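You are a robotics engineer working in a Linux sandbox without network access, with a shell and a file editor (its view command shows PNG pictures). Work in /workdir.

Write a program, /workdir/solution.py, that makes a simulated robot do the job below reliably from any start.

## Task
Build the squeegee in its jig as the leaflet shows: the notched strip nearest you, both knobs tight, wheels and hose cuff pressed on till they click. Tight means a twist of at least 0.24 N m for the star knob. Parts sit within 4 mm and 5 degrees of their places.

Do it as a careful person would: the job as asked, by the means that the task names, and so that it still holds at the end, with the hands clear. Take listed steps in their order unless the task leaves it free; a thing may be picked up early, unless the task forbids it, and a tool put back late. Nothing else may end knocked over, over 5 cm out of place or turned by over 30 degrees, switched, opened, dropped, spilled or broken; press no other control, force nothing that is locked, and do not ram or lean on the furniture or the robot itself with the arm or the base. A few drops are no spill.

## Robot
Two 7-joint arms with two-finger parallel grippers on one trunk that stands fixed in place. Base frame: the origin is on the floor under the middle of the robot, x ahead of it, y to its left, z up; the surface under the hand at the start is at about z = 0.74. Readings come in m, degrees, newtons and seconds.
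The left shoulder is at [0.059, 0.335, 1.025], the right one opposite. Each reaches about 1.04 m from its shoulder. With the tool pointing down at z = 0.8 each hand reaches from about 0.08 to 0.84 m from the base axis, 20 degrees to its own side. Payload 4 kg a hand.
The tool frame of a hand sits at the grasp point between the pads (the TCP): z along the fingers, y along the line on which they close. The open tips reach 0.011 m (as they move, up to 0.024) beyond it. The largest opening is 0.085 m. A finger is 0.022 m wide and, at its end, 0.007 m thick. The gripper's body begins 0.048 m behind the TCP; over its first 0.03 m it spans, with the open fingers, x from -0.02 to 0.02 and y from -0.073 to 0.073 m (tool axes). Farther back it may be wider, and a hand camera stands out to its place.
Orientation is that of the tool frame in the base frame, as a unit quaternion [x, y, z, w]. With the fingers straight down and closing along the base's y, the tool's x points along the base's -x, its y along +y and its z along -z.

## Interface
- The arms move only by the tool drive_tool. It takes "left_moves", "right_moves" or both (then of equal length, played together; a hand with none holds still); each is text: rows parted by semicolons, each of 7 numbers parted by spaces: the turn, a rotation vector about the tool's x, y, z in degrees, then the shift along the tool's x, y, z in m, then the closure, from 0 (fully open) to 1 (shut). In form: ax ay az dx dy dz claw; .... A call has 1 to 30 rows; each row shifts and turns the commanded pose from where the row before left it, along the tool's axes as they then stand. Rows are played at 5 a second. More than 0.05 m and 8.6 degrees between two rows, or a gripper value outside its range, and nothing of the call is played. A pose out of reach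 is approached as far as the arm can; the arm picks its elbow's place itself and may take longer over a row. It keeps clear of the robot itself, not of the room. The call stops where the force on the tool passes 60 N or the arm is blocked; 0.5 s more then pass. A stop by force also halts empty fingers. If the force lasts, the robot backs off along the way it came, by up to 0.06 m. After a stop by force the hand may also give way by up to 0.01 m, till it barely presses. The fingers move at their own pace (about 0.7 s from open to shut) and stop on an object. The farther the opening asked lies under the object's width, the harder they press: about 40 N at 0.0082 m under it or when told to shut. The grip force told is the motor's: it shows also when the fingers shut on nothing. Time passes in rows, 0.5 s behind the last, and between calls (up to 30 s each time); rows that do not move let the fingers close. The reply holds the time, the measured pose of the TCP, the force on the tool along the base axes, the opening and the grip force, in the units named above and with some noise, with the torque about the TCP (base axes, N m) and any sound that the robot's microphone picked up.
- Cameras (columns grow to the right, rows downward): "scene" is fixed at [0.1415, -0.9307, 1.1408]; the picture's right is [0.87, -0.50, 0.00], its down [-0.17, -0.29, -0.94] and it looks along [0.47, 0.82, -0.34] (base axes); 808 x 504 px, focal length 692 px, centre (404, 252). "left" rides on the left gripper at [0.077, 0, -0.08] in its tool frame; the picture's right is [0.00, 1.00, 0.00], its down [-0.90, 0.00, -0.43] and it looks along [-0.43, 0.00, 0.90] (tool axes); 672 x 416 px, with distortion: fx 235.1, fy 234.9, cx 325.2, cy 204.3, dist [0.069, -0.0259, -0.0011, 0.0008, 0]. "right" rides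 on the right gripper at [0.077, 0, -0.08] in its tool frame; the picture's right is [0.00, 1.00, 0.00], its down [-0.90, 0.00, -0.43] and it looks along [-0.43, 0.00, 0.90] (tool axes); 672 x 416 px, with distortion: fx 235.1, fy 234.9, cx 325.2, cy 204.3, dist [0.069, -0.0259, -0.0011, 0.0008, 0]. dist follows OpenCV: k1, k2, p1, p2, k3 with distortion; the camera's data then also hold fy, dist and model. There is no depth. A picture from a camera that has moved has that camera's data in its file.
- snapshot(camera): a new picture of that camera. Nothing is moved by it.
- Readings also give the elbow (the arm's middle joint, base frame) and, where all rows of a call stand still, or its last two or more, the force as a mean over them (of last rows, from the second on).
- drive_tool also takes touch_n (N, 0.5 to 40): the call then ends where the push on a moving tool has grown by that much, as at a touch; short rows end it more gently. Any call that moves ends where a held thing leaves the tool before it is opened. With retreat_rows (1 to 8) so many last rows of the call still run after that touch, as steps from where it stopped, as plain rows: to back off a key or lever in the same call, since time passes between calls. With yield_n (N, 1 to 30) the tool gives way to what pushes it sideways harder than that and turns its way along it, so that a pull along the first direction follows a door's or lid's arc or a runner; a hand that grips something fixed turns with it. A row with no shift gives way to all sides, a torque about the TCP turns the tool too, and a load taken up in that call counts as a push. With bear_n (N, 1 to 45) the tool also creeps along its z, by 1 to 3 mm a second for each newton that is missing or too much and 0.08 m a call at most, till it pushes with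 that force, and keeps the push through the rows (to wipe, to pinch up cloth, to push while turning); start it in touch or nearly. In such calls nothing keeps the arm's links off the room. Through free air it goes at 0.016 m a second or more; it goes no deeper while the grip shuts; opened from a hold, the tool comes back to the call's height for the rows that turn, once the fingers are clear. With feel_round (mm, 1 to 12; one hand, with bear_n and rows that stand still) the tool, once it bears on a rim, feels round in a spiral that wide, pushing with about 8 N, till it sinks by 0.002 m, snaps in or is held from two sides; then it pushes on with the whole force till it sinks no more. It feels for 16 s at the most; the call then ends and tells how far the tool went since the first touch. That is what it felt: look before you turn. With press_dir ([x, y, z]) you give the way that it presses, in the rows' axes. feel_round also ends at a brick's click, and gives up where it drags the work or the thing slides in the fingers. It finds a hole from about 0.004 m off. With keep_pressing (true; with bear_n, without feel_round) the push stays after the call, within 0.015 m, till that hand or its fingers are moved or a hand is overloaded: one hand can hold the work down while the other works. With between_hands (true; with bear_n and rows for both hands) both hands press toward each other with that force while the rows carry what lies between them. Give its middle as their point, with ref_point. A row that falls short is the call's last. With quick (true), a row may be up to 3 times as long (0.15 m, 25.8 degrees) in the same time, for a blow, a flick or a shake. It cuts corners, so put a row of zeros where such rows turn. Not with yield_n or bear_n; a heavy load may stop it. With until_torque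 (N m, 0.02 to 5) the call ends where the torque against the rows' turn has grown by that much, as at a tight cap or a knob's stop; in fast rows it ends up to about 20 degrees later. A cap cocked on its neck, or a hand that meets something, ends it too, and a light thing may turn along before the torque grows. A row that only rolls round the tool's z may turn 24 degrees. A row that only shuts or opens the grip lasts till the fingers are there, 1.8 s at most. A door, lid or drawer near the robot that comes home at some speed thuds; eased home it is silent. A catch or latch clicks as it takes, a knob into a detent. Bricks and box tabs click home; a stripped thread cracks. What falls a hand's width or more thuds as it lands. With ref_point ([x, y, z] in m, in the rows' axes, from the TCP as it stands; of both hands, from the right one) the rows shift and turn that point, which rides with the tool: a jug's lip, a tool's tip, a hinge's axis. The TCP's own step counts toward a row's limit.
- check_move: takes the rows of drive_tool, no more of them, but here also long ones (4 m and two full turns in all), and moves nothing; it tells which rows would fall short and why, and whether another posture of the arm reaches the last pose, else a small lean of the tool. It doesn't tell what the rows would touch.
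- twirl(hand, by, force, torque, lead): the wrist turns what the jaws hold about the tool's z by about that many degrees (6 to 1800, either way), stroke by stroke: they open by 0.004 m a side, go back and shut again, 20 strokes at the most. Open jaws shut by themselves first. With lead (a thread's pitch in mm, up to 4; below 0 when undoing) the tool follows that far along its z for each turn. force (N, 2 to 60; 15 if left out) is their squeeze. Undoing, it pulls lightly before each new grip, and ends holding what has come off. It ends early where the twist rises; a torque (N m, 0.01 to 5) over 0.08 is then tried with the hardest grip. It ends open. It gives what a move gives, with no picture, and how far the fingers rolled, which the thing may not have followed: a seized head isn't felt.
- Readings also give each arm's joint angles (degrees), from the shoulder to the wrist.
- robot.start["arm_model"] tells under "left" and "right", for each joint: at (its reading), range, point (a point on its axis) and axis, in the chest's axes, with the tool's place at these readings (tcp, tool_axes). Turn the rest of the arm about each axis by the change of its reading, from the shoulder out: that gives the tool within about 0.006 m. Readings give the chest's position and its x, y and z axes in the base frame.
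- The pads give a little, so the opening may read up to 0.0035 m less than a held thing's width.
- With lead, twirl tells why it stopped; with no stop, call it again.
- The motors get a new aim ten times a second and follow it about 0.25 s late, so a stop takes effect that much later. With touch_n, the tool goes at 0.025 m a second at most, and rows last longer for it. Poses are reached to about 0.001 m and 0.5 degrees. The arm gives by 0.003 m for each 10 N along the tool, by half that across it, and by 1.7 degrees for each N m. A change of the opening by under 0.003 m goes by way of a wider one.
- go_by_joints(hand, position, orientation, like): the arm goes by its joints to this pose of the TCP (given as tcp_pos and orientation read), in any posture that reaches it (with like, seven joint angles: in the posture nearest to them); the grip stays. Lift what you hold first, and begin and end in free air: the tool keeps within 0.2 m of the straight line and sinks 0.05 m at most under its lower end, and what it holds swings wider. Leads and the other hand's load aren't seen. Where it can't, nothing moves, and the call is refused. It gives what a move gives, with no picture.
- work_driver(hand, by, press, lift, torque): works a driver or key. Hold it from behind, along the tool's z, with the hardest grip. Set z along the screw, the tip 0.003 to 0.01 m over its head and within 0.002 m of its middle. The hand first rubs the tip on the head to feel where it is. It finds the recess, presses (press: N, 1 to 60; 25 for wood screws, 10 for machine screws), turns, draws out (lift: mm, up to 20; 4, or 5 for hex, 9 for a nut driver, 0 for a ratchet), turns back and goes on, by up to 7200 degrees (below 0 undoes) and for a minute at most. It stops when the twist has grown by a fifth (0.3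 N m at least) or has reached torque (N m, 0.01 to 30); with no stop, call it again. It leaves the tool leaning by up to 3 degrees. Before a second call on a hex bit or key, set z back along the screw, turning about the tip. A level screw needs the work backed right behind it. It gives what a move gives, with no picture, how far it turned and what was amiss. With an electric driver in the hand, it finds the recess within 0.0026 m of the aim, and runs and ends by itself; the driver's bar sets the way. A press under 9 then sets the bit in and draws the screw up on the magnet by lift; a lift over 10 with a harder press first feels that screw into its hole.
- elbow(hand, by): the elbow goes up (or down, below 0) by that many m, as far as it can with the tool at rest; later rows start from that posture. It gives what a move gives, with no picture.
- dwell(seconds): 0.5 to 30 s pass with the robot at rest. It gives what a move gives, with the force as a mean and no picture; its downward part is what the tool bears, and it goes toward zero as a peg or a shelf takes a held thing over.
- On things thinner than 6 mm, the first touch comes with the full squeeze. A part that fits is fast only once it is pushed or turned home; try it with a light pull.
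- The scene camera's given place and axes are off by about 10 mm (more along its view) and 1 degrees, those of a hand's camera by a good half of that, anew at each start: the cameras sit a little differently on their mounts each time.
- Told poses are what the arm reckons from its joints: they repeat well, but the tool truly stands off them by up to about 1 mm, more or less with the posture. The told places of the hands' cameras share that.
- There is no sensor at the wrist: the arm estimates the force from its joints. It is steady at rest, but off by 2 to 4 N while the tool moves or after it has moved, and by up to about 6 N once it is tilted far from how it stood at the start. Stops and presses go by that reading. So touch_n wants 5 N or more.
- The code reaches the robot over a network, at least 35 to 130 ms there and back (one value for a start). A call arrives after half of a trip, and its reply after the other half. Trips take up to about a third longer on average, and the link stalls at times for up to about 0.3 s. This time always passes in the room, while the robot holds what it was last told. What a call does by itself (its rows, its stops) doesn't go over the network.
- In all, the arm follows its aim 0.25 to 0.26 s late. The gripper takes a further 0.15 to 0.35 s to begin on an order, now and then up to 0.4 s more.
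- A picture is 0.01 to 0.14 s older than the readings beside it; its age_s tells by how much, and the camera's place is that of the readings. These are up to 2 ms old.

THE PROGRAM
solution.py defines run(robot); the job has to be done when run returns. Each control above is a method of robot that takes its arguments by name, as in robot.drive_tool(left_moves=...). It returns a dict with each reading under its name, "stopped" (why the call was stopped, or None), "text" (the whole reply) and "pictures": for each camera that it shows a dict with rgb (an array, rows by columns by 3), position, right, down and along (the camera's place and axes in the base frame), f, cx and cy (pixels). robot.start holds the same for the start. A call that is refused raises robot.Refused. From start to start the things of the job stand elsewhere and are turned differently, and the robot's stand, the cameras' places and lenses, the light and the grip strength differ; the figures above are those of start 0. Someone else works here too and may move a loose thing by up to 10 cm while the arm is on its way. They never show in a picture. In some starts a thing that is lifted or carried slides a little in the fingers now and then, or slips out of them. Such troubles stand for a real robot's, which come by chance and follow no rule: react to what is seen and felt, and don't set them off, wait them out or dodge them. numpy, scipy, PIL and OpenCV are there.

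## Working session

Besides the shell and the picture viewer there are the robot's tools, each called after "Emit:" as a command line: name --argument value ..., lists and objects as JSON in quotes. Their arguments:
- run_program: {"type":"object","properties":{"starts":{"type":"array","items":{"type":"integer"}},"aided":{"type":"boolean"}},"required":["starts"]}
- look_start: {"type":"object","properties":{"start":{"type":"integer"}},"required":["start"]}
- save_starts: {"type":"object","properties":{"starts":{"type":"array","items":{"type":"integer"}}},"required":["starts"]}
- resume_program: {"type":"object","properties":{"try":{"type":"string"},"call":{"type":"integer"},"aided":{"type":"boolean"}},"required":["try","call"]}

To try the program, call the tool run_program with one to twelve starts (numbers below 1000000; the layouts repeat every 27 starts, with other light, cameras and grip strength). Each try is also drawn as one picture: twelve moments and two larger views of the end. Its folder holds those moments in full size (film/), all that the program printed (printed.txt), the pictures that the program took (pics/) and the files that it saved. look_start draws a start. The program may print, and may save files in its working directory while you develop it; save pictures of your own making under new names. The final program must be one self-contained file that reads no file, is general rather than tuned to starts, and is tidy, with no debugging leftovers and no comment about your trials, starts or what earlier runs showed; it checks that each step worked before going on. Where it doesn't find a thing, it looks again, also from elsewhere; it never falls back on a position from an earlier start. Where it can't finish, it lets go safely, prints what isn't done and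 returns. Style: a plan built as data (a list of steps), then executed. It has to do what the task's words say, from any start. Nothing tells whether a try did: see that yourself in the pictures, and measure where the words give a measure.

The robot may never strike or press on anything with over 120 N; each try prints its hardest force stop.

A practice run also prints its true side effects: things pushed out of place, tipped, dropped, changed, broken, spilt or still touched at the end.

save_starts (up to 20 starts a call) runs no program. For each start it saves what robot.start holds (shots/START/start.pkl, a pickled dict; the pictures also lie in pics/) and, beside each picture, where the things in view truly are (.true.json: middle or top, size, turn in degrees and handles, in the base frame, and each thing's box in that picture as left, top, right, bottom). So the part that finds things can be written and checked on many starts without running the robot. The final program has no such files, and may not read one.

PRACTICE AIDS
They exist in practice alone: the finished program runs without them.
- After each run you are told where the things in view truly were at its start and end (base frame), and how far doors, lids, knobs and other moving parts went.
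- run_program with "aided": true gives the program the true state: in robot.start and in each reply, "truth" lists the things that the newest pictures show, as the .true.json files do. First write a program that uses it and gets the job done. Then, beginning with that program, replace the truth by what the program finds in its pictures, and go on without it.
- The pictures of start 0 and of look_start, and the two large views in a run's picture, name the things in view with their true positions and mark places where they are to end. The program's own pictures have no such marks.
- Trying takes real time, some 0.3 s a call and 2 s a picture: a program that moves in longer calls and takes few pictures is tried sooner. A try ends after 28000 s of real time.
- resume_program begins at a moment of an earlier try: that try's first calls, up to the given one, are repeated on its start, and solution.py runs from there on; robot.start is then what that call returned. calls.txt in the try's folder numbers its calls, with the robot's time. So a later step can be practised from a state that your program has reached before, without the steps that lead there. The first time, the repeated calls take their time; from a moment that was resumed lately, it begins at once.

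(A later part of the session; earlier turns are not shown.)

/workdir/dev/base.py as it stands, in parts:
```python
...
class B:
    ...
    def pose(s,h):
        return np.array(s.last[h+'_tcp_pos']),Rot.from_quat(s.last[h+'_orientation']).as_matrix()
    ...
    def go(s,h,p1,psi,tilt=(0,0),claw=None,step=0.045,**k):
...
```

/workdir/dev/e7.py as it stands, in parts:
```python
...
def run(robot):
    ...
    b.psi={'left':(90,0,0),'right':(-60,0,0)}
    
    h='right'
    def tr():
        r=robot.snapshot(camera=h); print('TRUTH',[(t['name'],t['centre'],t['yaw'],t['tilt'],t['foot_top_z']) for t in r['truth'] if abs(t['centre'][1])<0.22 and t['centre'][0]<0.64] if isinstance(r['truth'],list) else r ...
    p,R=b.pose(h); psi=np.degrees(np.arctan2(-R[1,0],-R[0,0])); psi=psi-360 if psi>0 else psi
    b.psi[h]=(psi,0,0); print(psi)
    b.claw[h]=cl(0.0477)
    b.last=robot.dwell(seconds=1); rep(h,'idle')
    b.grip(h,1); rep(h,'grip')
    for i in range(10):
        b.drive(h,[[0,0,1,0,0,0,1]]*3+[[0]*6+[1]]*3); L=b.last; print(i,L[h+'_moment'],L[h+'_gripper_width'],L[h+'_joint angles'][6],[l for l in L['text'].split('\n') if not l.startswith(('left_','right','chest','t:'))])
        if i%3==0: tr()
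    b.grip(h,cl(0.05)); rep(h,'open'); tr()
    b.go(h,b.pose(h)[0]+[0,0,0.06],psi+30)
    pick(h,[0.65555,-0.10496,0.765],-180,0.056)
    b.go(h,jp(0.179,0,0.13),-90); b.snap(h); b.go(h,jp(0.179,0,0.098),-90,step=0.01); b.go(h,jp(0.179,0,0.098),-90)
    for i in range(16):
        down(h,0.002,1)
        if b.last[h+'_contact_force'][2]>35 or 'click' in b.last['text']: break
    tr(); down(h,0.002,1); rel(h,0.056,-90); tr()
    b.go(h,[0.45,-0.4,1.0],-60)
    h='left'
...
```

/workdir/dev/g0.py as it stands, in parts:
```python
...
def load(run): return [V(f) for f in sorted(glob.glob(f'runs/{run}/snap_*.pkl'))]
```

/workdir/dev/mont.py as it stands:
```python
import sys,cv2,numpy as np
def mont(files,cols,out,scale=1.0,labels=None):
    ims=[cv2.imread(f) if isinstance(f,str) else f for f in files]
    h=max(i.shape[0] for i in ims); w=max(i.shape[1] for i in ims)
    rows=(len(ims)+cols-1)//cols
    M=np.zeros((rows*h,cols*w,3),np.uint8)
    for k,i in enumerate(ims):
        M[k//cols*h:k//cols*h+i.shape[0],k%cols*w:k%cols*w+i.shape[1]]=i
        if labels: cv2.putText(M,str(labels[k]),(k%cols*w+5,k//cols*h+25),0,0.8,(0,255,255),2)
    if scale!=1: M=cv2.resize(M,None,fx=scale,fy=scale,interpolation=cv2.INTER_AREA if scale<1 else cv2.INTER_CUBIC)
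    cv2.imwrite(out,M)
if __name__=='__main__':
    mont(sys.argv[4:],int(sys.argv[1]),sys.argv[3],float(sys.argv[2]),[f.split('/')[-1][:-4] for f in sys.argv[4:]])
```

```bash
cd /workdir; python3 - <<'E'
s=open('dev/e7.py').read()
a=s.index("    b.last=robot.dwell(seconds=1)"); b=s.index("    b.go(h,b.pose(h)[0]+[0,0,0.06],psi+30)")
s=s[:a]+s[b:]
open('dev/e8.py','w').write(s)
E
cat dev/base.py dev/e8.py > solution.py; tail -22 solution.py
```

```text
    
    h='right'
    def tr():
        r=robot.snapshot(camera=h); print('TRUTH',[(t['name'],t['centre'],t['yaw'],t['tilt'],t['foot_top_z']) for t in r['truth'] if abs(t['centre'][1])<0.22 and t['centre'][0]<0.64] if isinstance(r['truth'],list) else r['truth'])
    p,R=b.pose(h); psi=np.degrees(np.arctan2(-R[1,0],-R[0,0])); psi=psi-360 if psi>0 else psi
    b.psi[h]=(psi,0,0); print(psi)
    b.claw[h]=cl(0.0477)
    b.go(h,b.pose(h)[0]+[0,0,0.06],psi+30)
    pick(h,[0.65555,-0.10496,0.765],-180,0.056)
    b.go(h,jp(0.179,0,0.13),-90); b.snap(h); b.go(h,jp(0.179,0,0.098),-90,step=0.01); b.go(h,jp(0.179,0,0.098),-90)
    for i in range(16):
        down(h,0.002,1)
        if b.last[h+'_contact_force'][2]>35 or 'click' in b.last['text']: break
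    tr(); down(h,0.002,1); rel(h,0.056,-90); tr()
    b.go(h,[0.45,-0.4,1.0],-60)
    h='left'
    pick(h,[0.39415,0.44249,0.74+0.025+0.0232],90,0.055)
    b.go(h,jp(0,0,0.16),90); b.snap(h); b.go(h,jp(0,0,0.128),90,step=0.01); b.go(h,jp(0,0,0.128),90)
    for i in range(16):
        down(h,0.002,1)
        if b.last[h+'_contact_force'][2]>35 or 'click' in b.last['text']: break
    tr(); down(h,0.002,1); rel(h,0.056,90); tr()
```

Emit:
resume_program --try "runs/009_start5" --call 49 --aided true

```text
start 5: the program ran to its end; ended at 328 s after 66 calls; force stops 0; side effects: none; picture: runs/011_start5/film.png
truly, at the start (base frame, m): squeegee frame middle [0.512, 0.02, 0.758], turned -83.0 degrees; notched rubber strip middle [0.554, 0.267, 0.767], turned 0.0 degrees; plain rubber strip middle [0.554, 0.321, 0.767], turned 0.0 degrees; squeegee cover middle [0.574, -0.289, 0.755], turned 177.0 degrees; star knob middle [0.477, -0.443, 0.751], turned -154.0 degrees; star knob middle [0.539, -0.503, 0.751], turned -163.0 degrees; bumper wheel middle [0.736, -0.452, 0.747], turned 77.0 degrees; bumper wheel middle [0.656, -0.105, 0.747], turned 88.0 degrees; hose cuff middle [0.393, 0.443, 0.762], turned 100.0 degrees; strip rack middle [0.554, 0.298, 0.752], turned 0.0 degrees; leaflet middle [0.859, 0.107, 0.873], turned -101.0 degrees
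truly, at the end (base frame, m): squeegee frame middle [0.588, -0.01, 0.79], turned -90.0 degrees; notched rubber strip middle [0.554, 0.267, 0.767], turned 0.0 degrees; plain rubber strip middle [0.554, 0.321, 0.767], turned 0.0 degrees; squeegee cover middle [0.596, -0.01, 0.799], turned -90.0 degrees; star knob middle [0.597, -0.103, 0.81], turned 149.0 degrees; star knob middle [0.539, -0.503, 0.751], turned -163.0 degrees; bumper wheel middle [0.736, -0.452, 0.747], turned 77.0 degrees; bumper wheel middle [0.578, -0.19, 0.792], turned 178.0 degrees; hose cuff middle [0.606, -0.01, 0.821], turned 101.0 degrees; leaflet middle [0.859, 0.107, 0.873], turned -101.0 degrees; strip rack middle [0.554, 0.298, 0.752], turned 0.0 degrees
ft joints allow a turn about the tool's z of: [140.0, -260.0]"]
>> down [0.6055, -0.01, 0.8514] w 0.0329 22.3 F [0.4, 0.7, -0.7] M [-0.13, -0.24, 0.23] ["left joints allow a turn about the tool's z of: [140.0, -260.0]"]
>> down [0.6055, -0.01, 0.8502] w 0.0329 22.3 F [1.1, -0.5, 0.3] M [0.14, -0.03, 0.09] ["left joints allow a turn about the tool's z of: [140.0, -260.0]"]
>> down [0.6056, -0.0101, 0.8478] w 0.0329 21.6 F [0.9, 0.7, -0.6] M [0.03, 0.0, 0.14] ["left joints allow a turn about the tool's z of: [140.0, -260.0]"]
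>> down [0.6057, -0.0102, 0.8475] w 0.0329 22.1 F [0.2, 0.2, 3.1] M [0.06, -0.07, 0.11] ["left joints allow a turn about the tool's z of: [140.0, -260.0]"]
>> down [0.6059, -0.01, 0.8465] w 0.0329 22.0 F [2.4, 2.5, 4.5] M [-0.11, 0.22, 0.13] ["left joints allow a turn about the tool's z of: [140.0, -260.0]", 'heard: snap']
>> down [0.6059, -0.01, 0.8465] w 0.0329 21.5 F [2.3, 2.5, 6.1] M [-0.06, 0.27, 0.11] ["left joints allow a turn about the tool's z of: [140.0, -260.0]"]
>> down [0.6059, -0.01, 0.8465] w 0.0329 22.3 F [1.3, 3.6, 8.6] M [-0.12, 0.29, 0.09] ["left joints allow a turn about the tool's z of: [140.0, -260.0]"]
>> down [0.6059, -0.01, 0.8465] w 0.0329 21.6 F [-0.2, 4.1, 11.7] M [-0.1, 0.3, 0.1] ["left joints allow a turn about the tool's z of: [140.0, -260.0]"]
>> down [0.6059, -0.01, 0.8464] w 0.0329 21.5 F [-1.3, 4.8, 14.4] M [-0.07, 0.3, 0.04] ["left joints allow a turn about the tool's z of: [140.0, -260.0]"]
TRUTH [('squeegee frame', [0.588, -0.01, 0.79], -90.0, 0, [0.772, 0.808]), ('squeegee cover', [0.596, -0.01, 0.799], -90.0, 0, [0.784, 0.815]), ('star knob', [0.597, -0.103, 0.81], 149.0, 0, [0.799, 0.822]), ('bumper wheel', [0.578, -0.19, 0.792], 178.0, 0, [0.785, 0.799]), ('hose cuff', [0.606, -0.01, 0.821], 101.0, 0, [0.799, 0.843])]
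>> down [0.6059, -0.01, 0.8464] w 0.0329 21.4 F [-2.9, 5.9, 17.2] M [-0.09, 0.24, 0.06] ["left joints allow a turn about the tool's z of: [140.0, -260.0]"]
grip 0.34349355216881594 0.056 0.0
go left [ 0.606 -0.01   0.9  ] [90.  0.  0.] err [ -0.9  -0.7 -11.3] [ 0.24  0.08 -0.  ] t 328.0 F [0.6, 0.3, 0.7] J [28.9, 53.6, -7.8, 51.0, 6.6, 75.4, 54.8]

TRUTH [('squeegee frame', [0.588, -0.01, 0.79], -90.0, 0, [0.772, 0.808]), ('squeegee cover', [0.596, -0.01, 0.799], -90.0, 0, [0.784, 0.815]), ('star knob', [0.597, -0.103, 0.81], 149.0, 0, [0.799, 0.822]), ('bumper wheel', [0.578, -0.19, 0.792], 178.0, 0, [0.785, 0.799]), ('hose cuff', [0.606, -0.01, 0.821], 101.0, 0, [0.799, 0.843])]
```

```bash
cd /workdir; cut -c1-330 runs/011_start5/printed.txt | sed 's/\["[a-z]* joints allow[^"]*"//' 
```

```text
-193.66712812681507
go right [ 0.5973 -0.1026  0.895 ] [-163.6671    0.        0.    ] err [-0.9  0.   0.1] [-0.02  0.11 -0.22] t 269.8 F [-0.1, 0.4, -0.1] J [20.7, 44.3, -4.3, 68.7, 3.3, 67.1, -8.6]
go right [ 0.6555 -0.105   0.88  ] [-180.    0.    0.] err [ 0.85 -0.04 -0.2 ] [-0.11 -0.11  0.46] t 271.0 F [-1.8, 1.5, 1.4] J [20.6, 53.1, 0.1, 53.2, -0.1, 73.8, -20.9]
go right [ 0.6555 -0.105   0.795 ] [-180.    0.    0.] err [0.25 0.26 0.5 ] [-0.11 -0.   -0.11] t 271.9 F [0.1, 0.4, 0.9] J [20.6, 58.0, 0.0, 58.9, 0.0, 63.1, -20.5]
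go right [ 0.6555 -0.105   0.765 ] [-180.    0.    0.] err [-0.35  0.16 -0.6 ] [ 0.34 -0.23 -0.11] t 273.3 F [-1.0, 1.6, 3.0] J [20.3, 60.3, -0.2, 60.1, -0.3, 59.6, -20.1]
grip 1 0.0441 21.5
>> grip [0.6552, -0.1048, 0.7647] w 0.0441 21.5 F [-1.0, 1.4, 2.4] M [-0.27, -0.28, -0.12] ]
go right [ 0.6555 -0.105   0.86  ] [-180.    0.    0.] err [-0.75  0.46  0.8 ] [ 0.    0.   -0.11] t 276.6 F [-0.4, 1.7, -0.7] J [20.7, 53.7, 0.1, 55.5, -0.1, 70.8, -20.5]
>> lift [0.6548, -0.1045, 0.8608] w 0.0441 21.7 F [-0.4, 1.7, -0.7] M [-0.32, -0.03, 0.01] ]
go right [ 0.5777 -0.1894  0.87  ] [-90.   0.   0.] err [ 0.4804 -0.1087 -0.7   ] [0. 0. 0.] t 279.6 F [0.7, 1.8, 0.0] J [2.3, 42.5, -22.6, 81.5, 17.6, 59.5, 61.5]
go right [ 0.5777 -0.1894  0.838 ] [-90.   0.   0.] err [-0.8196 -0.2087 -0.3   ] [-0.16 -0.    0.  ] t 281.0 F [-0.7, 1.0, 2.0] J [2.6, 44.7, -21.8, 83.8, 18.7, 55.0, 60.5]
go right [ 0.5777 -0.1894  0.838 ] [-90.   0.   0.] err [ 0.2804 -0.0087  0.4   ] [-0.16 -0.    0.16] t 281.8 F [-0.9, 1.2, 0.9] J [2.6, 44.8, -21.8, 83.6, 18.6, 55.2, 60.6]
>> down [0.579, -0.1892, 0.8359] w 0.0441 21.8 F [-0.9, 1.5, 1.1] M [-0.13, -0.17, -0.11] ]
>> down [0.5788, -0.1892, 0.8348] w 0.0441 21.7 F [-0.6, 1.7, 1.7] M [-0.14, -0.13, -0.01] ]
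>> down [0.5786, -0.1893, 0.8325] w 0.0441 21.3 F [-0.3, 2.0, 1.6] M [-0.2, -0.11, -0.04] ]
>> down [0.5787, -0.1894, 0.8302] w 0.0441 21.8 F [-0.6, 1.3, 2.0] M [-0.23, -0.11, -0.14] ]
>> down [0.5788, -0.1894, 0.8282] w 0.0441 21.8 F [-0.6, 0.8, 1.8] M [-0.15, -0.06, -0.15] ]
>> down [0.5786, -0.1894, 0.8271] w 0.0441 22.2 F [-1.0, 0.8, 2.0] M [-0.19, -0.07, -0.01] ]
>> down [0.5778, -0.1897, 0.8252] w 0.0441 21.8 F [-2.5, 0.1, 3.2] M [-0.12, -0.07, -0.03] ]
>> down [0.5784, -0.1896, 0.8233] w 0.0441 21.6 F [-2.0, -0.4, 2.2] M [-0.21, -0.19, -0.19] ]
>> down [0.5783, -0.1896, 0.8202] w 0.0441 22.2 F [-1.0, 0.4, 2.1] M [-0.16, -0.05, -0.09] ]
>> down [0.5782, -0.1896, 0.8188] w 0.0441 22.2 F [-0.9, 0.4, 1.7] M [-0.2, -0.07, -0.01] ]
>> down [0.5782, -0.1896, 0.8165] w 0.0441 21.6 F [-0.6, 0.7, 1.4] M [-0.19, -0.19, -0.09] ]
>> down [0.5783, -0.1895, 0.8145] w 0.0441 21.4 F [-0.8, 0.7, 1.8] M [-0.19, -0.17, -0.1] ]
>> down [0.5783, -0.1896, 0.8122] w 0.0441 21.1 F [-1.1, 0.5, 1.2] M [-0.07, -0.13, -0.14] ]
>> down [0.5782, -0.1897, 0.8108] w 0.0441 21.8 F [-1.8, 0.7, 2.6] M [-0.17, -0.22, -0.07] ]
>> down [0.5781, -0.1897, 0.8098] w 0.0441 21.7 F [-1.9, 0.0, 3.9] M [-0.05, -0.05, -0.01] , 'heard: snap']
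>> down [0.5781, -0.1897, 0.8098] w 0.0441 21.6 F [-4.1, -0.6, 7.8] M [-0.13, -0.02, 0.07] ]
TRUTH [('squeegee frame', [0.589, -0.01, 0.79], -90.0, 0, [0.772, 0.808]), ('squeegee cover', [0.596, -0.01, 0.799], -90.0, 0, [0.784, 0.815]), ('star knob', [0.597, -0.103, 0.81], 149.0, 0, [0.799, 0.822]), ('bumper wheel', [0.578, -0.19, 0.792], 178.0, 0, [0.785, 0.799])]
>> down [0.5781, -0.1897, 0.8098] w 0.0441 22.0 F [-5.4, -1.1, 11.3] M [-0.13, 0.06, 0.05] ]
grip 0.34349355216881594 0.056 0.0
go right [ 0.578  -0.1897  0.9   ] [-90.   0.   0.] err [-0.5  0.3 -5.5] [-0.16  0.16  0.16] t 297.9 F [-1.3, 0.6, 0.7] J [1.9, 40.5, -23.3, 80.1, 16.8, 62.5, 62.1]

TRUTH [('squeegee frame', [0.589, -0.01, 0.79], -90.0, 0, [0.772, 0.808]), ('squeegee cover', [0.596, -0.01, 0.799], -90.0, 0, [0.784, 0.815]), ('star knob', [0.597, -0.103, 0.81], 149.0, 0, [0.799, 0.822]), ('bumper wheel', [0.578, -0.19, 0.792], 178.0, 0, [0.785, 0.799])]
go right [ 0.45 -0.4   1.  ] [-60.   0.   0.] err [-0.7  0.3  0.4] [-0.23 -0.4  -0.25] t 299.8 F [-1.0, 1.3, 0.5] J [-36.5, 17.7, -34.5, 97.7, 10.9, 67.6, 119.4]
go left [0.3942 0.4425 0.88  ] [90.  0.  0.] err [-0.25  0.41  0.  ] [-0.08  0.08  0.16] t 301.2 F [0.8, 0.8, -0.1] J [-24.3, 19.9, -6.9, 117.7, 3.4, 42.7, 105.5]
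go left [0.3942 0.4425 0.8182] [90.  0.  0.] err [0.35 0.51 0.3 ] [ 0.    0.   -0.08] t 302.9 F [-0.3, 0.6, -0.6] J [-23.3, 27.6, -5.8, 122.0, 5.4, 30.6, 103.3]
go left [0.3942 0.4425 0.7882] [90.  0.  0.] err [-0.55  0.21 -0.7 ] [-0.16  0.   -0.08] t 304.3 F [1.2, 3.0, 1.4] J [-22.6, 32.0, -5.0, 123.5, 6.5, 24.8, 102.3]
grip 1 0.0329 21.2
>> grip [0.3937, 0.4428, 0.7877] w 0.0329 21.2 F [1.8, 2.6, 2.0] M [-0.39, 0.05, 0.04] ]
go left [0.3942 0.4425 0.86  ] [90.  0.  0.] err [0.25 0.01 0.3 ] [ 0.    0.   -0.08] t 307.5 F [0.0, 0.4, -2.9] J [-24.7, 22.2, -7.7, 119.3, 4.7, 38.8, 103.9]
>> lift [0.3944, 0.4425, 0.8603] w 0.0329 21.9 F [0.0, 0.4, -2.9] M [-0.01, -0.16, 0.13] ]
go left [ 0.6052 -0.0104  0.9   ] [90.  0.  0.] err [-1.23 -0.58 -1.  ] [ 0.08 -0.24 -0.16] t 310.5 F [0.7, -0.2, -0.9] J [29.3, 53.2, -7.4, 49.8, 6.3, 77.2, 54.8]
go left [ 0.6052 -0.0104  0.868 ] [90.  0.  0.] err [ 0.17 -0.28  0.  ] [-0.08  0.08  0.49] t 311.9 F [1.5, 0.7, -1.3] J [28.9, 54.9, -7.7, 52.2, 6.4, 73.3, 55.3]
go left [ 0.6052 -0.0104  0.868 ] [90.  0.  0.] err [ 0.17 -0.38  0.  ] [-0.08  0.08 -0.  ] t 312.6 F [-0.3, 2.4, -0.6] J [28.9, 54.9, -7.6, 52.2, 6.3, 73.3, 54.9]
>> down [0.6051, -0.0107, 0.8666] w 0.0329 21.7 F [1.3, -0.4, -0.7] M [0.06, 0.15, 0.05] ]
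>> down [0.605, -0.0103, 0.8638] w 0.0329 22.0 F [0.2, 2.6, -1.4] M [-0.38, -0.03, 0.1] ]
>> down [0.6051, -0.0103, 0.8614] w 0.0329 22.1 F [-0.7, 1.2, 0.2] M [-0.11, -0.25, 0.18] ]
>> down [0.6053, -0.0102, 0.8603] w 0.0329 22.1 F [0.4, 1.3, -1.1] M [-0.16, -0.18, 0.2] ]
>> down [0.6058, -0.0099, 0.8584] w 0.0329 21.1 F [2.2, 1.1, 0.5] M [0.05, -0.05, 0.19] ]
>> down [0.6054, -0.01, 0.8562] w 0.0329 22.0 F [2.1, 0.7, 0.5] M [0.0, -0.34, 0.13] ]
>> down [0.6056, -0.01, 0.8541] w 0.0329 21.5 F [1.6, 0.7, -1.4] M [-0.06, -0.27, 0.16] ]
>> down [0.6055, -0.01, 0.8514] w 0.0329 22.3 F [0.4, 0.7, -0.7] M [-0.13, -0.24, 0.23] ]
>> down [0.6055, -0.01, 0.8502] w 0.0329 22.3 F [1.1, -0.5, 0.3] M [0.14, -0.03, 0.09] ]
>> down [0.6056, -0.0101, 0.8478] w 0.0329 21.6 F [0.9, 0.7, -0.6] M [0.03, 0.0, 0.14] ]
>> down [0.6057, -0.0102, 0.8475] w 0.0329 22.1 F [0.2, 0.2, 3.1] M [0.06, -0.07, 0.11] ]
>> down [0.6059, -0.01, 0.8465] w 0.0329 22.0 F [2.4, 2.5, 4.5] M [-0.11, 0.22, 0.13] , 'heard: snap']
>> down [0.6059, -0.01, 0.8465] w 0.0329 21.5 F [2.3, 2.5, 6.1] M [-0.06, 0.27, 0.11] ]
>> down [0.6059, -0.01, 0.8465] w 0.0329 22.3 F [1.3, 3.6, 8.6] M [-0.12, 0.29, 0.09] ]
>> down [0.6059, -0.01, 0.8465] w 0.0329 21.6 F [-0.2, 4.1, 11.7] M [-0.1, 0.3, 0.1] ]
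>> down [0.6059, -0.01, 0.8464] w 0.0329 21.5 F [-1.3, 4.8, 14.4] M [-0.07, 0.3, 0.04] ]
TRUTH [('squeegee frame', [0.588, -0.01, 0.79], -90.0, 0, [0.772, 0.808]), ('squeegee cover', [0.596, -0.01, 0.799], -90.0, 0, [0.784, 0.815]), ('star knob', [0.597, -0.103, 0.81], 149.0, 0, [0.799, 0.822]), ('bumper wheel', [0.578, -0.19, 0.792], 178.0, 0, [0.785, 0.799]), ('hose cuff', [0.606, -0.01, 0.821], 101.0, 0, [0.799, 
>> down [0.6059, -0.01, 0.8464] w 0.0329 21.4 F [-2.9, 5.9, 17.2] M [-0.09, 0.24, 0.06] ]
grip 0.34349355216881594 0.056 0.0
go left [ 0.606 -0.01   0.9  ] [90.  0.  0.] err [ -0.9  -0.7 -11.3] [ 0.24  0.08 -0.  ] t 328.0 F [0.6, 0.3, 0.7] J [28.9, 53.6, -7.8, 51.0, 6.6, 75.4, 54.8]

TRUTH [('squeegee frame', [0.588, -0.01, 0.79], -90.0, 0, [0.772, 0.808]), ('squeegee cover', [0.596, -0.01, 0.799], -90.0, 0, [0.784, 0.815]), ('star knob', [0.597, -0.103, 0.81], 149.0, 0, [0.799, 0.822]), ('bumper wheel', [0.578, -0.19, 0.792], 178.0, 0, [0.785, 0.799]), ('hose cuff', [0.606, -0.01, 0.821], 101.0, 0, [0.799, 
```

View /workdir/runs/011_start5/film.png

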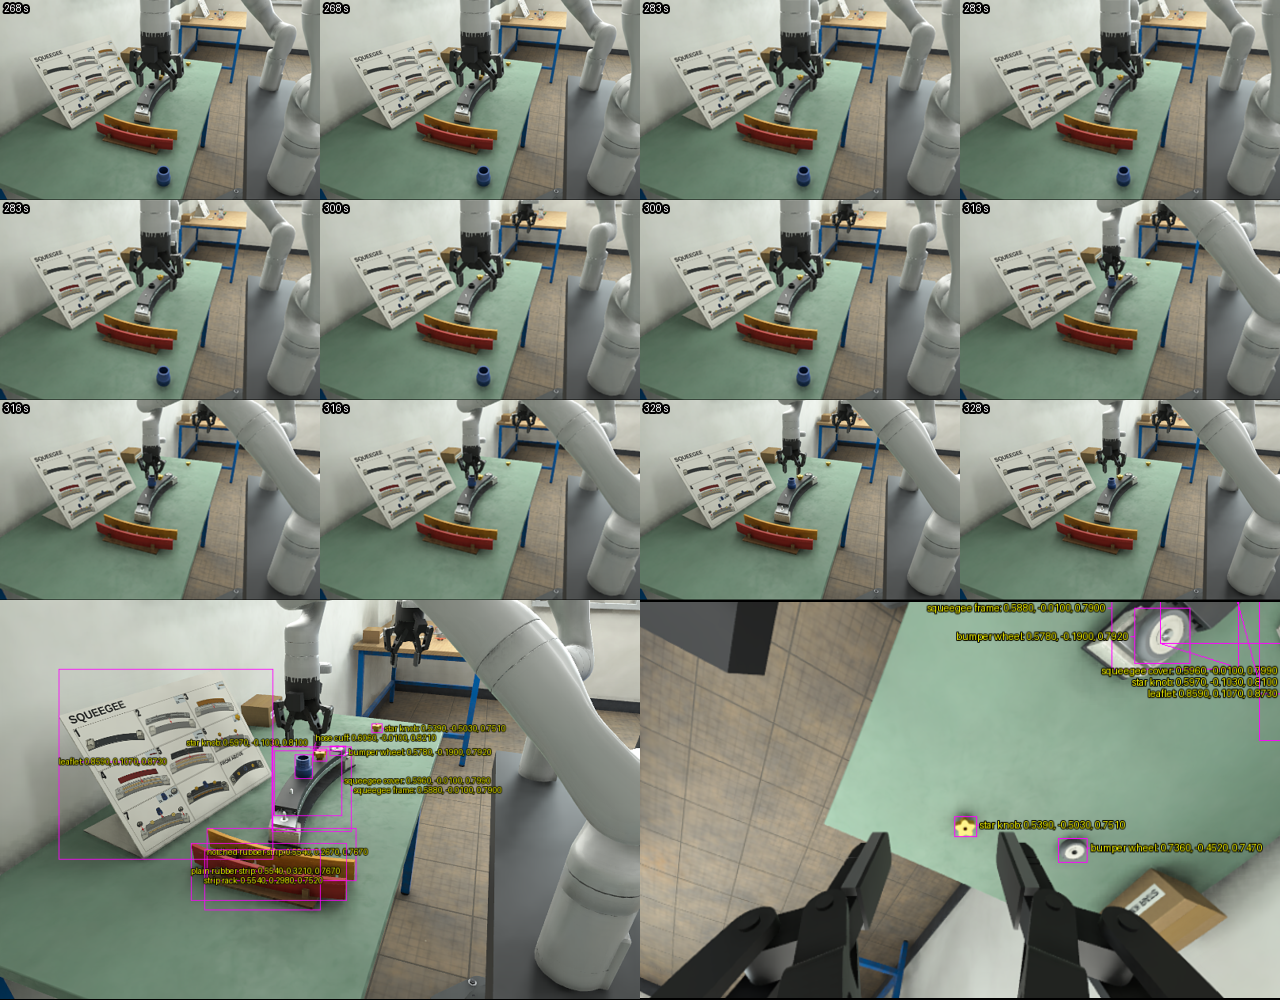

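```bash
cd /workdir
python3 - <<'E'
import sys; sys.path.insert(0,'dev')
from g0 import *
vs=load('006_start5')
M=[];P=[]
for v in vs:
    R=Rot.from_quat(v.r[v.h+'_orientation']).as_matrix(); M.append(Rot.from_matrix(R.T@v.R)); P.append(R.T@(v.p-np.array(v.r[v.h+'_tcp_pos'])))
m=Rot.concatenate(M).mean(); print(m.as_matrix(), np.degrees(np.arcsin(m.as_matrix()[0,2])), np.mean(P,0),np.std(P,0))
print(vs[0].r.keys()); print({k:v for k,v in vs[0].pic.items() if k!='rgb'})
st=pickle.load(open('shots/0/start.pkl','rb')); print(st['arm_model']); print(st['text'][:1500])
E
python3 dev/mont.py 2 1.4 dev/m.png shots/0/pics/000_left.png shots/8/pics/000_right.png shots/13/pics/000_left.png shots/23/pics/000_left.png
```

```text
Traceback (most recent call last):
  File "<stdin>", line 6, in <module>
KeyError: 'left_orientation'
```

View /workdir/dev/m.png

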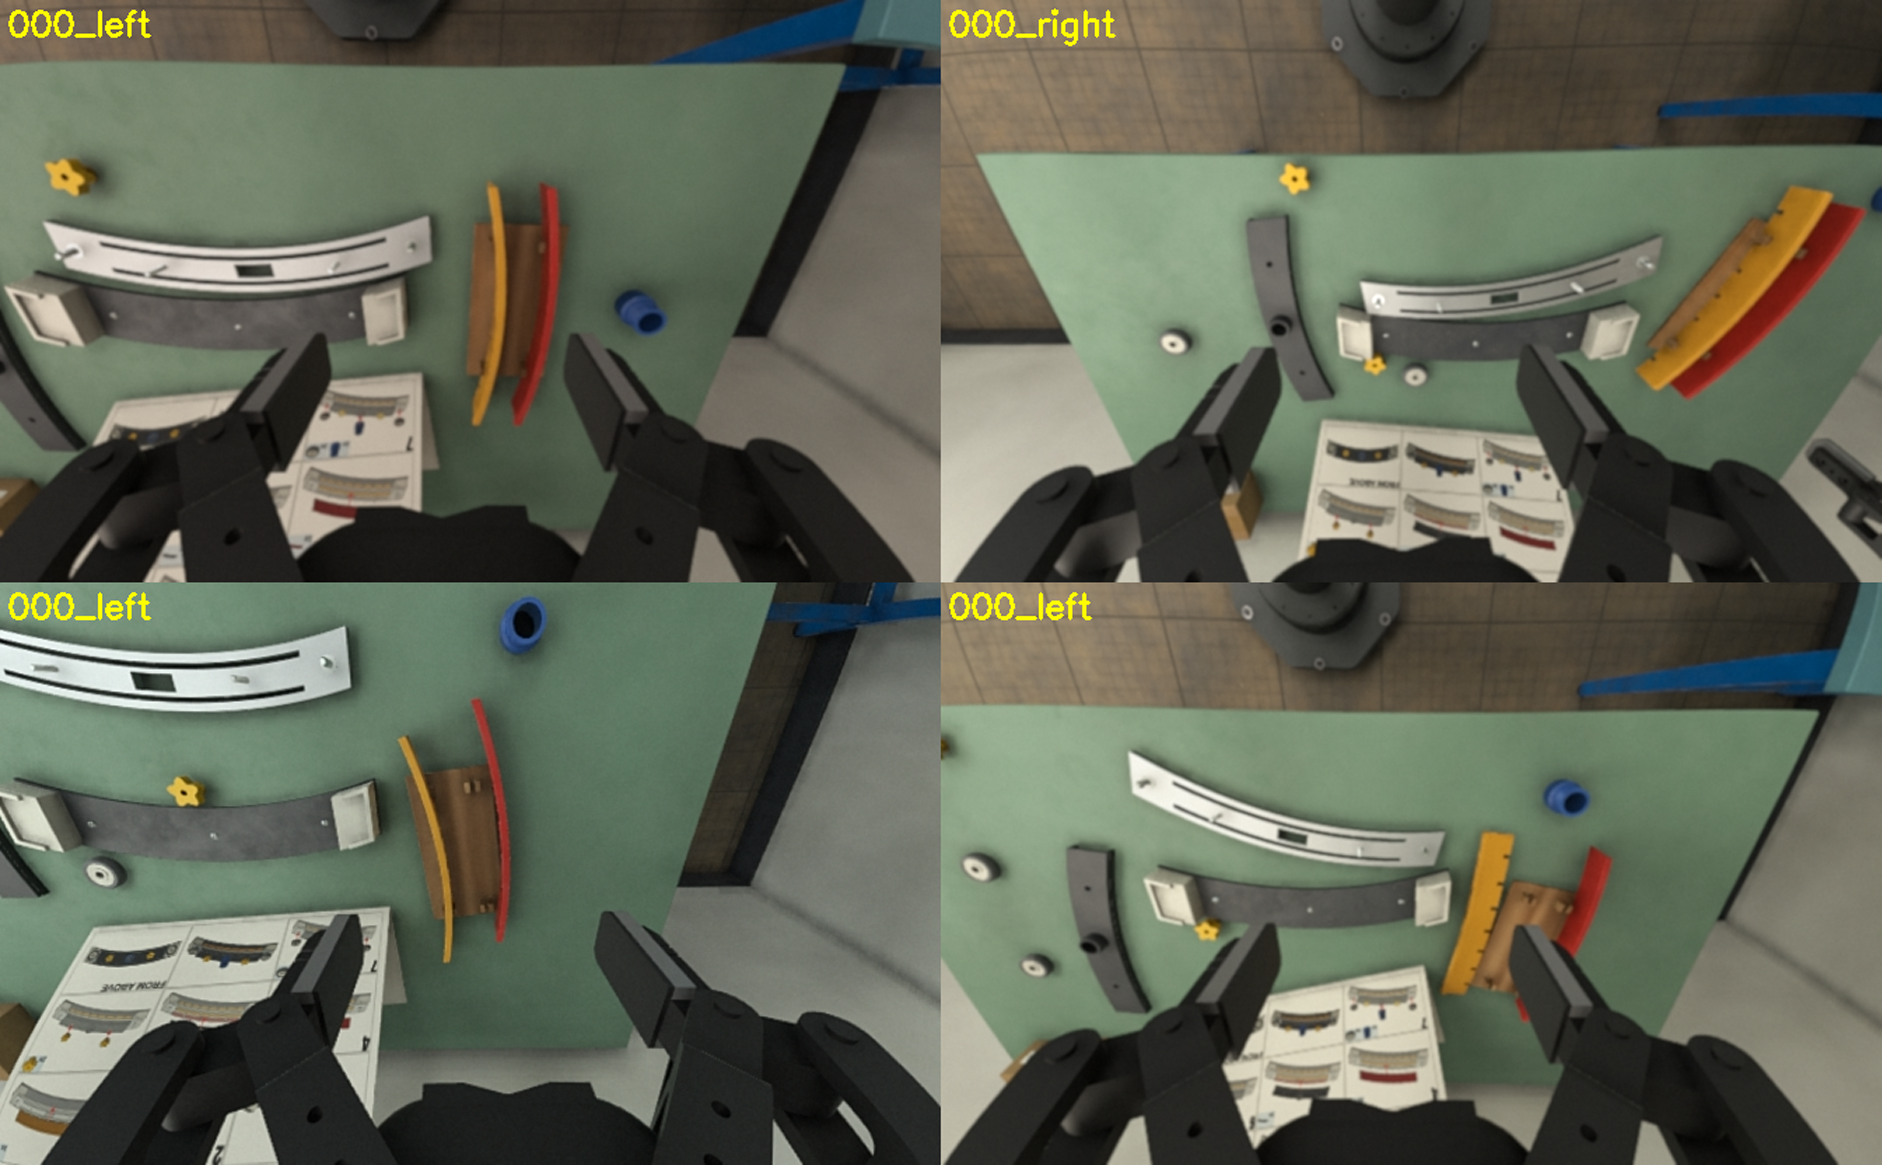

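```bash
cd /workdir; python3 - <<'E'
import sys; sys.path.insert(0,'dev')
from g0 import *
vs=load('006_start5')
print(vs[0].r.keys()); print({k:v for k,v in vs[0].pic.items() if k!='rgb'}); print(vs[0].r['text'][:600])
M=[];P=[]
for s in range(40):
  st=pickle.load(open(f'shots/{s}/start.pkl','rb'))
  for h in ('left','right'):
    p=st['pictures'][h]; Rc=np.array([p['right'],p['down'],p['along']]).T
    R=Rot.from_quat(st[h+'_orientation']).as_matrix(); M.append(Rot.from_matrix(R.T@Rc)); P.append(R.T@(p['position']-np.array(st[h+'_tcp_pos'])))
m=Rot.concatenate(M).mean(); print(m.as_matrix(), np.degrees(np.arcsin(m.as_matrix()[0,2])), np.mean(P,0)*1000,np.std(P,0)*1000)
print(st['arm_model']); print(st['text'][:1500]); print(st.keys())
E
```

```text
dict_keys(['stopped', 'text', 'taken', 'truth', 'pictures'])
{'position': array([0.4567, 0.04  , 1.0377]), 'right': array([ 0.0011,  1.    , -0.0003]), 'down': array([ 0.9027, -0.0008,  0.4303]), 'along': array([ 0.4303, -0.0007, -0.9027]), 'f': 235.1, 'cx': 325.2, 'cy': 204.3, 'fy': 234.9, 'dist': array([ 0.069 , -0.0259, -0.0011,  0.0008,  0.    ]), 'model': 'radial', 'age_s': 0.128}
taken
[[-0.0001 -0.9027 -0.4302]
 [ 1.     -0.0001 -0.0001]
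 [ 0.0001 -0.4302  0.9027]] -25.483152617618472 [ 76.9176   0.0218 -80.1253] [0.3929 0.3342 0.4846]
{'left': {'at': [8.54, 15.65, -23.22, 79.98, 6.1, 85.62, 148.53], 'range': [[-175.0, 175.0], [-126.0, 126.0], [-175.0, 175.0], [2.0, 145.0], [-175.0, 175.0], [-117.0, 117.0], [-175.0, 175.0]], 'point': [[0.06, 0.33, -0.1284], [0.0608, 0.3353, 0.0], [0.1179, 0.3332, 0.2026], [0.1707, 0.3193, 0.4058], [0.3447, 0.2054, 0.3905], [0.4347, 0.1502, 0.3824], [0.4346, 0.15, 0.215]], 'axis': [[0.0, 0.0, -1.0], [0.1485, 0.9889, 0.0], [0.2668, -0.0401, 0.9629], [0.5119, 0.8525, -0.1063], [0.8505, -0.5203, -0.0767], [0.5218, 0.8531, -0.0004], [-0.0004, -0.0002, -1.0]], 'slides': [False, False, False, False, False, False, False], 'tcp': [0.4345, 0.15, 0.0729], 'tool_axes': [[-1.0, -0.0003, 0.0004], [-0.0003, 1.0, -0.0002], [-0.0004, -0.0002, -1.0]]}, 'right': {'at': [-22.79, 32.74, -62.03, 83.47, 28.89, 80.83, 140.18], 'range': [[-175.0, 175.0], [-126.0, 126.0], [-175.0, 175.0], [2.0, 145.0], [-175.0, 175.0], [-117.0, 117.0], [-175.0, 175.0]], 'point': [[0.06, -0.33, -0.1284], [0.0579, -0.335, 0.0], [0.1603, -0.3849, 0.177], [0.262, -0.4244, 0.357], [0.4168, -0.2878, 0.3274], [0.497, -0.2206, 0.3109], [0.4972, -0.22, 0.1434]], 'axis': [[0.0, 0.0, 1.0], [0.3874, 0.9219, 0.0], [-0.4986, 0.2095, -0.8411], [-0.5033, 0.7201, 0.4777], [-0.7579, -0.6334, 0.1563], [-0.6412, 0.7674, 0.0005], [-0.0021, -0.0024, 1.0]], 'slides': [False, False, False, False, False, False, False], 'tcp': [0.4975, -0.2197, 0.0014], 'tool_axes': [[-1.0, -0.0011, -0.0021], [-0.0011, 1.0, 0.0024], [0.0021, 0.0024, -1.0]]}}
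t: 0.0
left_tcp_pos: [0.4345, 0.1501, 1.0977]
left_orientation: [0.0, 1.0, 0.0, 0.0]
left_contact_force: [0.0, 0.0, 0.0]
left_moment: [0.0, 0.0, 0.0]
left_gripper_width: 0.0852
left_grasp_force: 0.0
left_joint angles: [8.5, 15.6, -23.2, 80.0, 6.1, 85.6, 148.5]
left_elbow: [0.171, 0.3189, 1.4311]
right_tcp_pos: [0.4976, -0.2196, 1.0261]
right_orientation: [-0.001, 1.0, 0.001, 0.001]
right_contact_force: [0.0, 0.0, 0.0]
right_moment: [0.0, 0.0, 0.0]
right_gripper_width: 0.0852
right_grasp_force: 0.0
right_joint angles: [-22.8, 32.7, -62.0, 83.5, 28.9, 80.8, 140.2]
right_elbow: [0.2621, -0.424, 1.3822]
chest position: [0.0001, 0.0001, 1.0248]
chest axes: [[1.0, 0.0004, 0.0], [-0.0004, 1.0, 0.0], [0.0, 0.0, 1.0]]
dict_keys(['stopped', 'text', 't', 'left_tcp_pos', 'left_orientation', 'left_contact_force', 'left_moment', 'left_gripper_width', 'left_grasp_force', 'left_joint angles', 'left_elbow', 'right_tcp_pos', 'right_orientation', 'right_contact_force', 'right_moment', 'right_gripper_width', 'right_grasp_force', 'right_joint angles', 'right_elbow', 'chest position', 'chest axes', 'pictures', 'arm_model'])
```

```bash
mkdir -p /workdir/src; cd /workdir; cat > src/10_geometry.py <<'E'
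"""Builds the squeegee in its jig with two arms and their hand cameras.

The parts are known by their shapes. They are found in the pictures by colour and
outline, measured by fitting their edges, and put together in the order of PLAN.
Poses are 4 x 4 matrices in the base frame; lengths are in m, angles in degrees.
"""
from itertools import product

import cv2
import numpy as np
from numpy.linalg import inv, norm
from scipy.spatial.transform import Rotation

MM = 0.001
TABLE = 0.74
UP = np.array([0.0, 0.0, 1.0])


class Trouble(Exception):
    """A step did not work out."""


# ---------------------------------------------------------------- poses

def shift(x=0.0, y=0.0, z=0.0):
    pose = np.eye(4)
    pose[:3, 3] = x, y, z
    return pose


def turn(x=0.0, y=0.0, z=0.0):
    """The pose that turns by this rotation vector."""
    pose = np.eye(4)
    pose[:3, :3] = cv2.Rodrigues(np.radians([x, y, z]))[0]
    return pose


def rotation_vector(pose):
    return Rotation.from_matrix(pose[:3, :3]).as_rotvec(degrees=True)


def carry(pose, points):
    """Points given in the pose's frame, in the frame that the pose is given in."""
    return np.asarray(points) @ pose[:3, :3].T + pose[:3, 3]


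def nudged(pose, step):
    """The pose shifted by step[:3] and turned by step[3:] about its origin, along the base axes."""
    out = turn(*step[3:]) @ pose
    out[:3, 3] = pose[:3, 3] + step[:3]
    return out


def offset(pose, other):
    """The step that takes a pose to the other one (see nudged)."""
    return np.r_[other[:3, 3] - pose[:3, 3], rotation_vector(other @ inv(pose))]


def unit(vectors):
    return vectors / np.maximum(norm(vectors, axis=-1, keepdims=True), 1e-12)


def wrap(angle):
    return (angle + 180.0) % 360.0 - 180.0


def bearing(vector):
    return np.degrees(np.arctan2(vector[..., 1], vector[..., 0]))


def angle_between(a, b):
    return np.degrees(np.arccos(np.clip((unit(a) * unit(b)).sum(-1), -1, 1)))


def grid(xs, ys, zs):
    return np.array(list(product(xs, ys, zs)), float)


def tool_pose(position, twist, lean=(0.0, 0.0)):
    """A tool that points down, twisted about the vertical, then leaned about its own x and y."""
    return shift(*position) @ turn(z=twist) @ turn(y=180) @ turn(*lean)


def tool_coordinates(pose):
    """Position, twist and lean of a tool pose, as six numbers (see tool_pose)."""
    swing = unit(np.cross(-UP, pose[:3, 2])) * angle_between(-UP, pose[:3, 2])
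    upright = (turn(*-swing) @ pose)[:3, :3]
    return np.r_[pose[:3, 3], bearing(-upright[:, 0]), (swing @ upright)[:2]]
E
cat > src/40_arm.py <<'E'


# ---------------------------------------------------------------- arms

UPPER_ARM, FOREARM, HAND = 0.4208, 0.3143, 0.3095
SHUT = 0.0


class Arm:
    """One arm with its gripper and camera."""

    def __init__(self, robot, name):
        self.robot, self.name = robot, name
        self.side = 1 if name == "left" else -1
        self.shoulder = np.array([0.059, 0.335 * self.side, 1.025])
        self.read(robot.start)
        self.aim = self.pose
        self.opening = WIDEST
        self.camera = Camera(self.pose, robot.start["pictures"][name])
        self.held, self.in_hand = None, None

    def read(self, reply):
        self.reply = reply
        self.pose = shift(*reply[self.name + "_tcp_pos"])
        self.pose[:3, :3] = Rotation.from_quat(reply[self.name + "_orientation"]).as_matrix()
        self.width = reply[self.name + "_gripper_width"]
        self.force = np.array(reply[self.name + "_contact_force"])

    def snapshot(self):
        picture = self.robot.snapshot(camera=self.name)["pictures"][self.name]
        view = View(picture, self.camera, self.width)
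        self.pose = view.tool
        return view

    def posture(self, poses):
        """For tool poses: wrist roll, heading of the arm, and how awkward they are (inf: out of reach)."""
        x, y, z, position = (poses[..., :3, i] for i in range(4))
        wrist = position - HAND * z - self.shoulder
        span = norm(wrist, axis=-1)
        heading = np.radians(bearing(wrist))
        bend = np.arccos(np.clip((span ** 2 + FOREARM ** 2 - UPPER_ARM ** 2) / (2 * span * FOREARM), -1, 1))
        slope = np.arcsin(wrist[..., 2] / span) - bend
        forearm = np.stack([np.cos(slope) * np.cos(heading), np.cos(slope) * np.sin(heading), np.sin(slope)], -1)
        hinge = np.cross(forearm, z)
        roll = np.degrees(np.arctan2((hinge * x).sum(-1), -(hinge * y).sum(-1)))
        bent_down = hinge[..., 1] * np.cos(heading) - hinge[..., 0] * np.sin(heading)
        fine = ((norm(wrist[..., :2], axis=-1) > 0.2) & (span > 0.27) & (span < 0.718) & (abs(roll) < 162)
                & (bent_down > 0.15) & (angle_between(forearm, z) < 112) & (wrist[..., 0] > 0.08))
        strain = np.maximum(span - 0.67, 0) / 0.03 + np.maximum(abs(roll) - 110, 0) / 50
        return roll, np.degrees(heading), np.where(fine, strain, np.inf)

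    def path(self, goals, pace=0.04):
        """Poses, one for each row, that lead through the goals; the wrist rolls the way its limits allow."""
        here = tool_coordinates(self.aim)
        forearm = self.pose[:3, 3] - HAND * self.pose[:3, 2] - self.reply[self.name + "_elbow"]
        roll, heading = -self.side * self.reply[self.name + "_joint angles"][6], bearing(forearm)
        poses = []
        for goal in goals:
            there = tool_coordinates(goal)
            new_roll, new_heading, _ = self.posture(goal)
            twist = new_roll - roll + wrap(new_heading - heading)
            there[3] = here[3] + twist + wrap(there[3] - here[3] - twist)
            change = there - here
            rows = int(max(norm(change[:3]) / pace, (abs(change[3]) + norm(change[4:])) / 8.0)) + 1
            steps = (here + change * row / rows for row in range(1, rows + 1))
            poses += [tool_pose(step[:3], step[3], step[4:]) for step in steps]
            here, roll, heading = there, new_roll, new_heading
        return poses

    def play(self, poses, pressing=False, **guards):
        """Drives through the poses. Gives what stopped the arm, or None."""
        claw = np.clip(1 - self.opening / WIDEST, 0, 1)
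        for first in range(0, len(poses), 30):
            rows = []
            for pose in poses[first:first + 30]:
                step = inv(self.aim) @ pose
                rows.append(" ".join("%.5f" % n for n in (*rotation_vector(step), *step[:3, 3], claw)))
                self.aim = pose
            self.read(self.robot.drive_tool(**{self.name + "_moves": "; ".join(rows)}, **guards))
            if self.reply["stopped"] or "bear_n" in guards:
                self.aim = self.pose
                return self.reply["stopped"]
        if not pressing:
            miss = offset(self.aim, self.pose)
            self.aim = nudged(self.aim, miss * (abs(miss) > PLAY))
        return None

    def go(self, *goals, pace=0.04, **guards):
        return self.play(self.path(goals, pace), **guards)

    def settle(self, goal):
        """Goes to a near goal as exactly as the arm can."""
        for _ in range(3):
            self.go(goal, pace=0.01)
            if (abs(offset(goal, self.pose)) <= PLAY).all():
                return

    def grip(self, opening):
        self.opening = opening
        self.play([self.aim], pressing=True)


PLAY = np.array([0.65 * MM] * 3 + [0.32] * 3)
E
cat > src/20_shapes.py <<'E'


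# ---------------------------------------------------------------- shapes

ARC = 0.6


def sag(x):
    """How far the squeegee's centre line has bent away, this far from its middle."""
    return np.sqrt(ARC ** 2 - np.minimum(np.square(x), 0.06)) - ARC


def spaced(low, high, spacing):
    """Even points between low and high, the ends included."""
    return np.linspace(low, high, int(np.ceil((high - low) / spacing)) + 1)


class Shape:
    """Boxes (x0, x1, y0, y1, z0, z1) and upright rounds (x, radius, z0, z1), given in mm.

    x runs along the part, y to its convex side, z up from its underside; a bent shape follows the
    squeegee's arc. Slots (boxes) and bores (rounds) only add their upper rims to the edges.
    """

    def __init__(self, boxes=(), rounds=(), slots=(), bores=(), bent=True):
        self.boxes, self.rounds = np.reshape(boxes, (-1, 6)) * MM, np.reshape(rounds, (-1, 4)) * MM
        self.slots, self.bores = np.reshape(slots, (-1, 6)) * MM, np.reshape(bores, (-1, 4)) * MM
        self.bent = bent

    def distance(self, points):
        """How far the points, in the shape's frame, lie outside of it."""
        x, y, z = np.moveaxis(points, -1, 0)
        y = y - sag(x) * self.bent
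        gaps = [(np.maximum(x0 - x, x - x1), np.maximum(y0 - y, y - y1), np.maximum(z0 - z, z - z1))
                for x0, x1, y0, y1, z0, z1 in self.boxes]
        gaps += [(np.hypot(x - at, y) - radius, np.maximum(z0 - z, z - z1)) for at, radius, z0, z1 in self.rounds]
        return np.min([norm(np.maximum(gap, 0), axis=0) + np.minimum(np.max(gap, 0), 0) for gap in gaps], 0)


WIDEST = 0.0853


def fingertip(opening):
    """How far the fingertips reach beyond the TCP at this opening."""
    return np.interp(opening, [0.017, 0.034, 0.051, 0.068, 0.0853], [0.0242, 0.0232, 0.0208, 0.0167, 0.011])
E
cat > src/30_vision.py <<'E'


# ---------------------------------------------------------------- cameras

class Camera:
    def __init__(self, tool, picture):
        self.told = inv(tool) @ told_pose(picture)


def told_pose(picture):
    pose = shift(*picture["position"])
    pose[:3, :3] = Rotation.from_matrix(np.c_[picture["right"], picture["down"], picture["along"]]).as_matrix()
    return pose


class View:
    def __init__(self, picture, camera, opening):
        self.tool = told_pose(picture) @ inv(camera.told)
E
cat > dev/hook.py <<'E'


# ---- dev hooks
import pickle, time
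np.set_printoptions(precision=4, suppress=True, linewidth=170)
class Spy:
    def __init__(s, robot):
        s.r = robot; s.start = robot.start; s.n = 0; s.last = robot.start; s.Refused = robot.Refused; s.truth = {}; s.calls = 0; s.tag = ''
        pickle.dump(robot.start, open('start.pkl', 'wb')); s.note(robot.start)
    def note(s, r):
        s.now = r.get('truth') or []
    def __getattr__(s, k):
        f = getattr(s.r, k)
        def g(**a):
            r = f(**a); s.calls += 1
            if k == 'snapshot':
                s.n += 1; s.note(r)
                pickle.dump(dict(r, last={k: v for k, v in s.last.items() if k != 'pictures'}, tag=s.tag), open('snap_%03d.pkl' % s.n, 'wb'))
            elif k != 'check_move':
                s.last = r
                ex = [l for l in r['text'].split('\n') if not l.startswith(('left_', 'right_', 'chest', 't:', 'left joints', 'right joints'))]
                if ex or r['stopped']: print('   [%d %s t=%s]' % (s.calls, k, r['t']), r['stopped'], ex)
            return r
        return g
E
cat > dev/c1.py <<'E'
def run(robot):
    robot=Spy(robot)
    arms=[Arm(robot,'left'),Arm(robot,'right')]
    seen={}
    def note():
        for t in robot.now: seen[(t['name'],tuple(np.round(t['centre'],2)))]=t
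    note()
    def go(a,T):
        ro,he,st=a.posture(T); a.go(T); print(a.name,T[:3,3],'roll',ro.round(),'st',np.round(st,2),'J',a.reply[a.name+'_joint angles'],'miss',offset(T,a.pose)*[1e3,1e3,1e3,1,1,1])
        p=a.pose; v=a.snapshot(); note(); print('    cam-vs-read',offset(p,v.tool)*[1e3,1e3,1e3,1,1,1])
    def park(a): a.go(tool_pose((0.36,0.5*a.side,1.08),90*a.side+20*a.side))
    def aim(a,t,d,tw,lean,al,be=0):
        R=tool_pose((0,0,0),tw,lean); ray=R[:3,:3]@unit(np.array([-np.tan(np.radians(al)),np.tan(np.radians(be)),1]))
        return shift(*(t-d*ray-R[:3,:3]@[.077,0,-.08]))@R
    for a in arms: park(a)
    for a in arms:
        s=a.side; robot.tag='survey'
        for p,tw in (((.58,.56),90),((.56,.38),90),((.54,.18),90),((.58,.30),180),((.42,.26),180),((.52,.02),90)):
            go(a,tool_pose((p[0],p[1]*s,1.07),tw*s))
        park(a)
    fr=[t for t in seen.values() if 'frame' in t['name']][0]; lf=[t for t in seen.values() if 'leaflet' in t['name']][0]
    c=np.array([fr['centre'][0]+0.06,fr['centre'][1],0.76])
    for a in arms:
        s=a.side; robot.tag='jig'
        for tw,lean,al,be in ((180,(0,0),15,0),(180,(0,20),0,0),(130,(0,0),0,0),(60,(0,0),5,0),(230,(0,0),5,0)):
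            for e in (0,.03,.06,.09,.12,.15):
                T=shift(-e*.8,e*.6*s,0)@aim(a,c,0.24,tw*s,lean,al,be)
                if np.isfinite(a.posture(T)[2]): go(a,T); break
        robot.tag='parts'
        for t in list(seen.values()):
            if ('strip' in t['name'] and 'rack' not in t['name'] and s==1) or ('cover' in t['name'] and s==-1):
                c2=np.array(t['centre']); 
                for lean,al in (((0,0),20),((0,20),-5)):
                    cands=[shift(-e,0,0)@aim(a,c2,0.22,t['yaw']+k,lean,al) for k in (90,-90) for e in (0,.04,.08,.12)]
                    cands=[T for T in cands if np.isfinite(a.posture(T)[2]) and (T[0,3]<lf['centre'][0]-0.14 or abs(T[1,3]-lf['centre'][1])>0.33)]
                    if cands: go(a,cands[0])
        park(a)
    pickle.dump(list(seen.values()),open('truth.pkl','wb'))
E
cat src/10_geometry.py src/20_shapes.py src/30_vision.py src/40_arm.py dev/hook.py dev/c1.py > solution.py; python3 -c "import solution"
```

```text
(no output)
```

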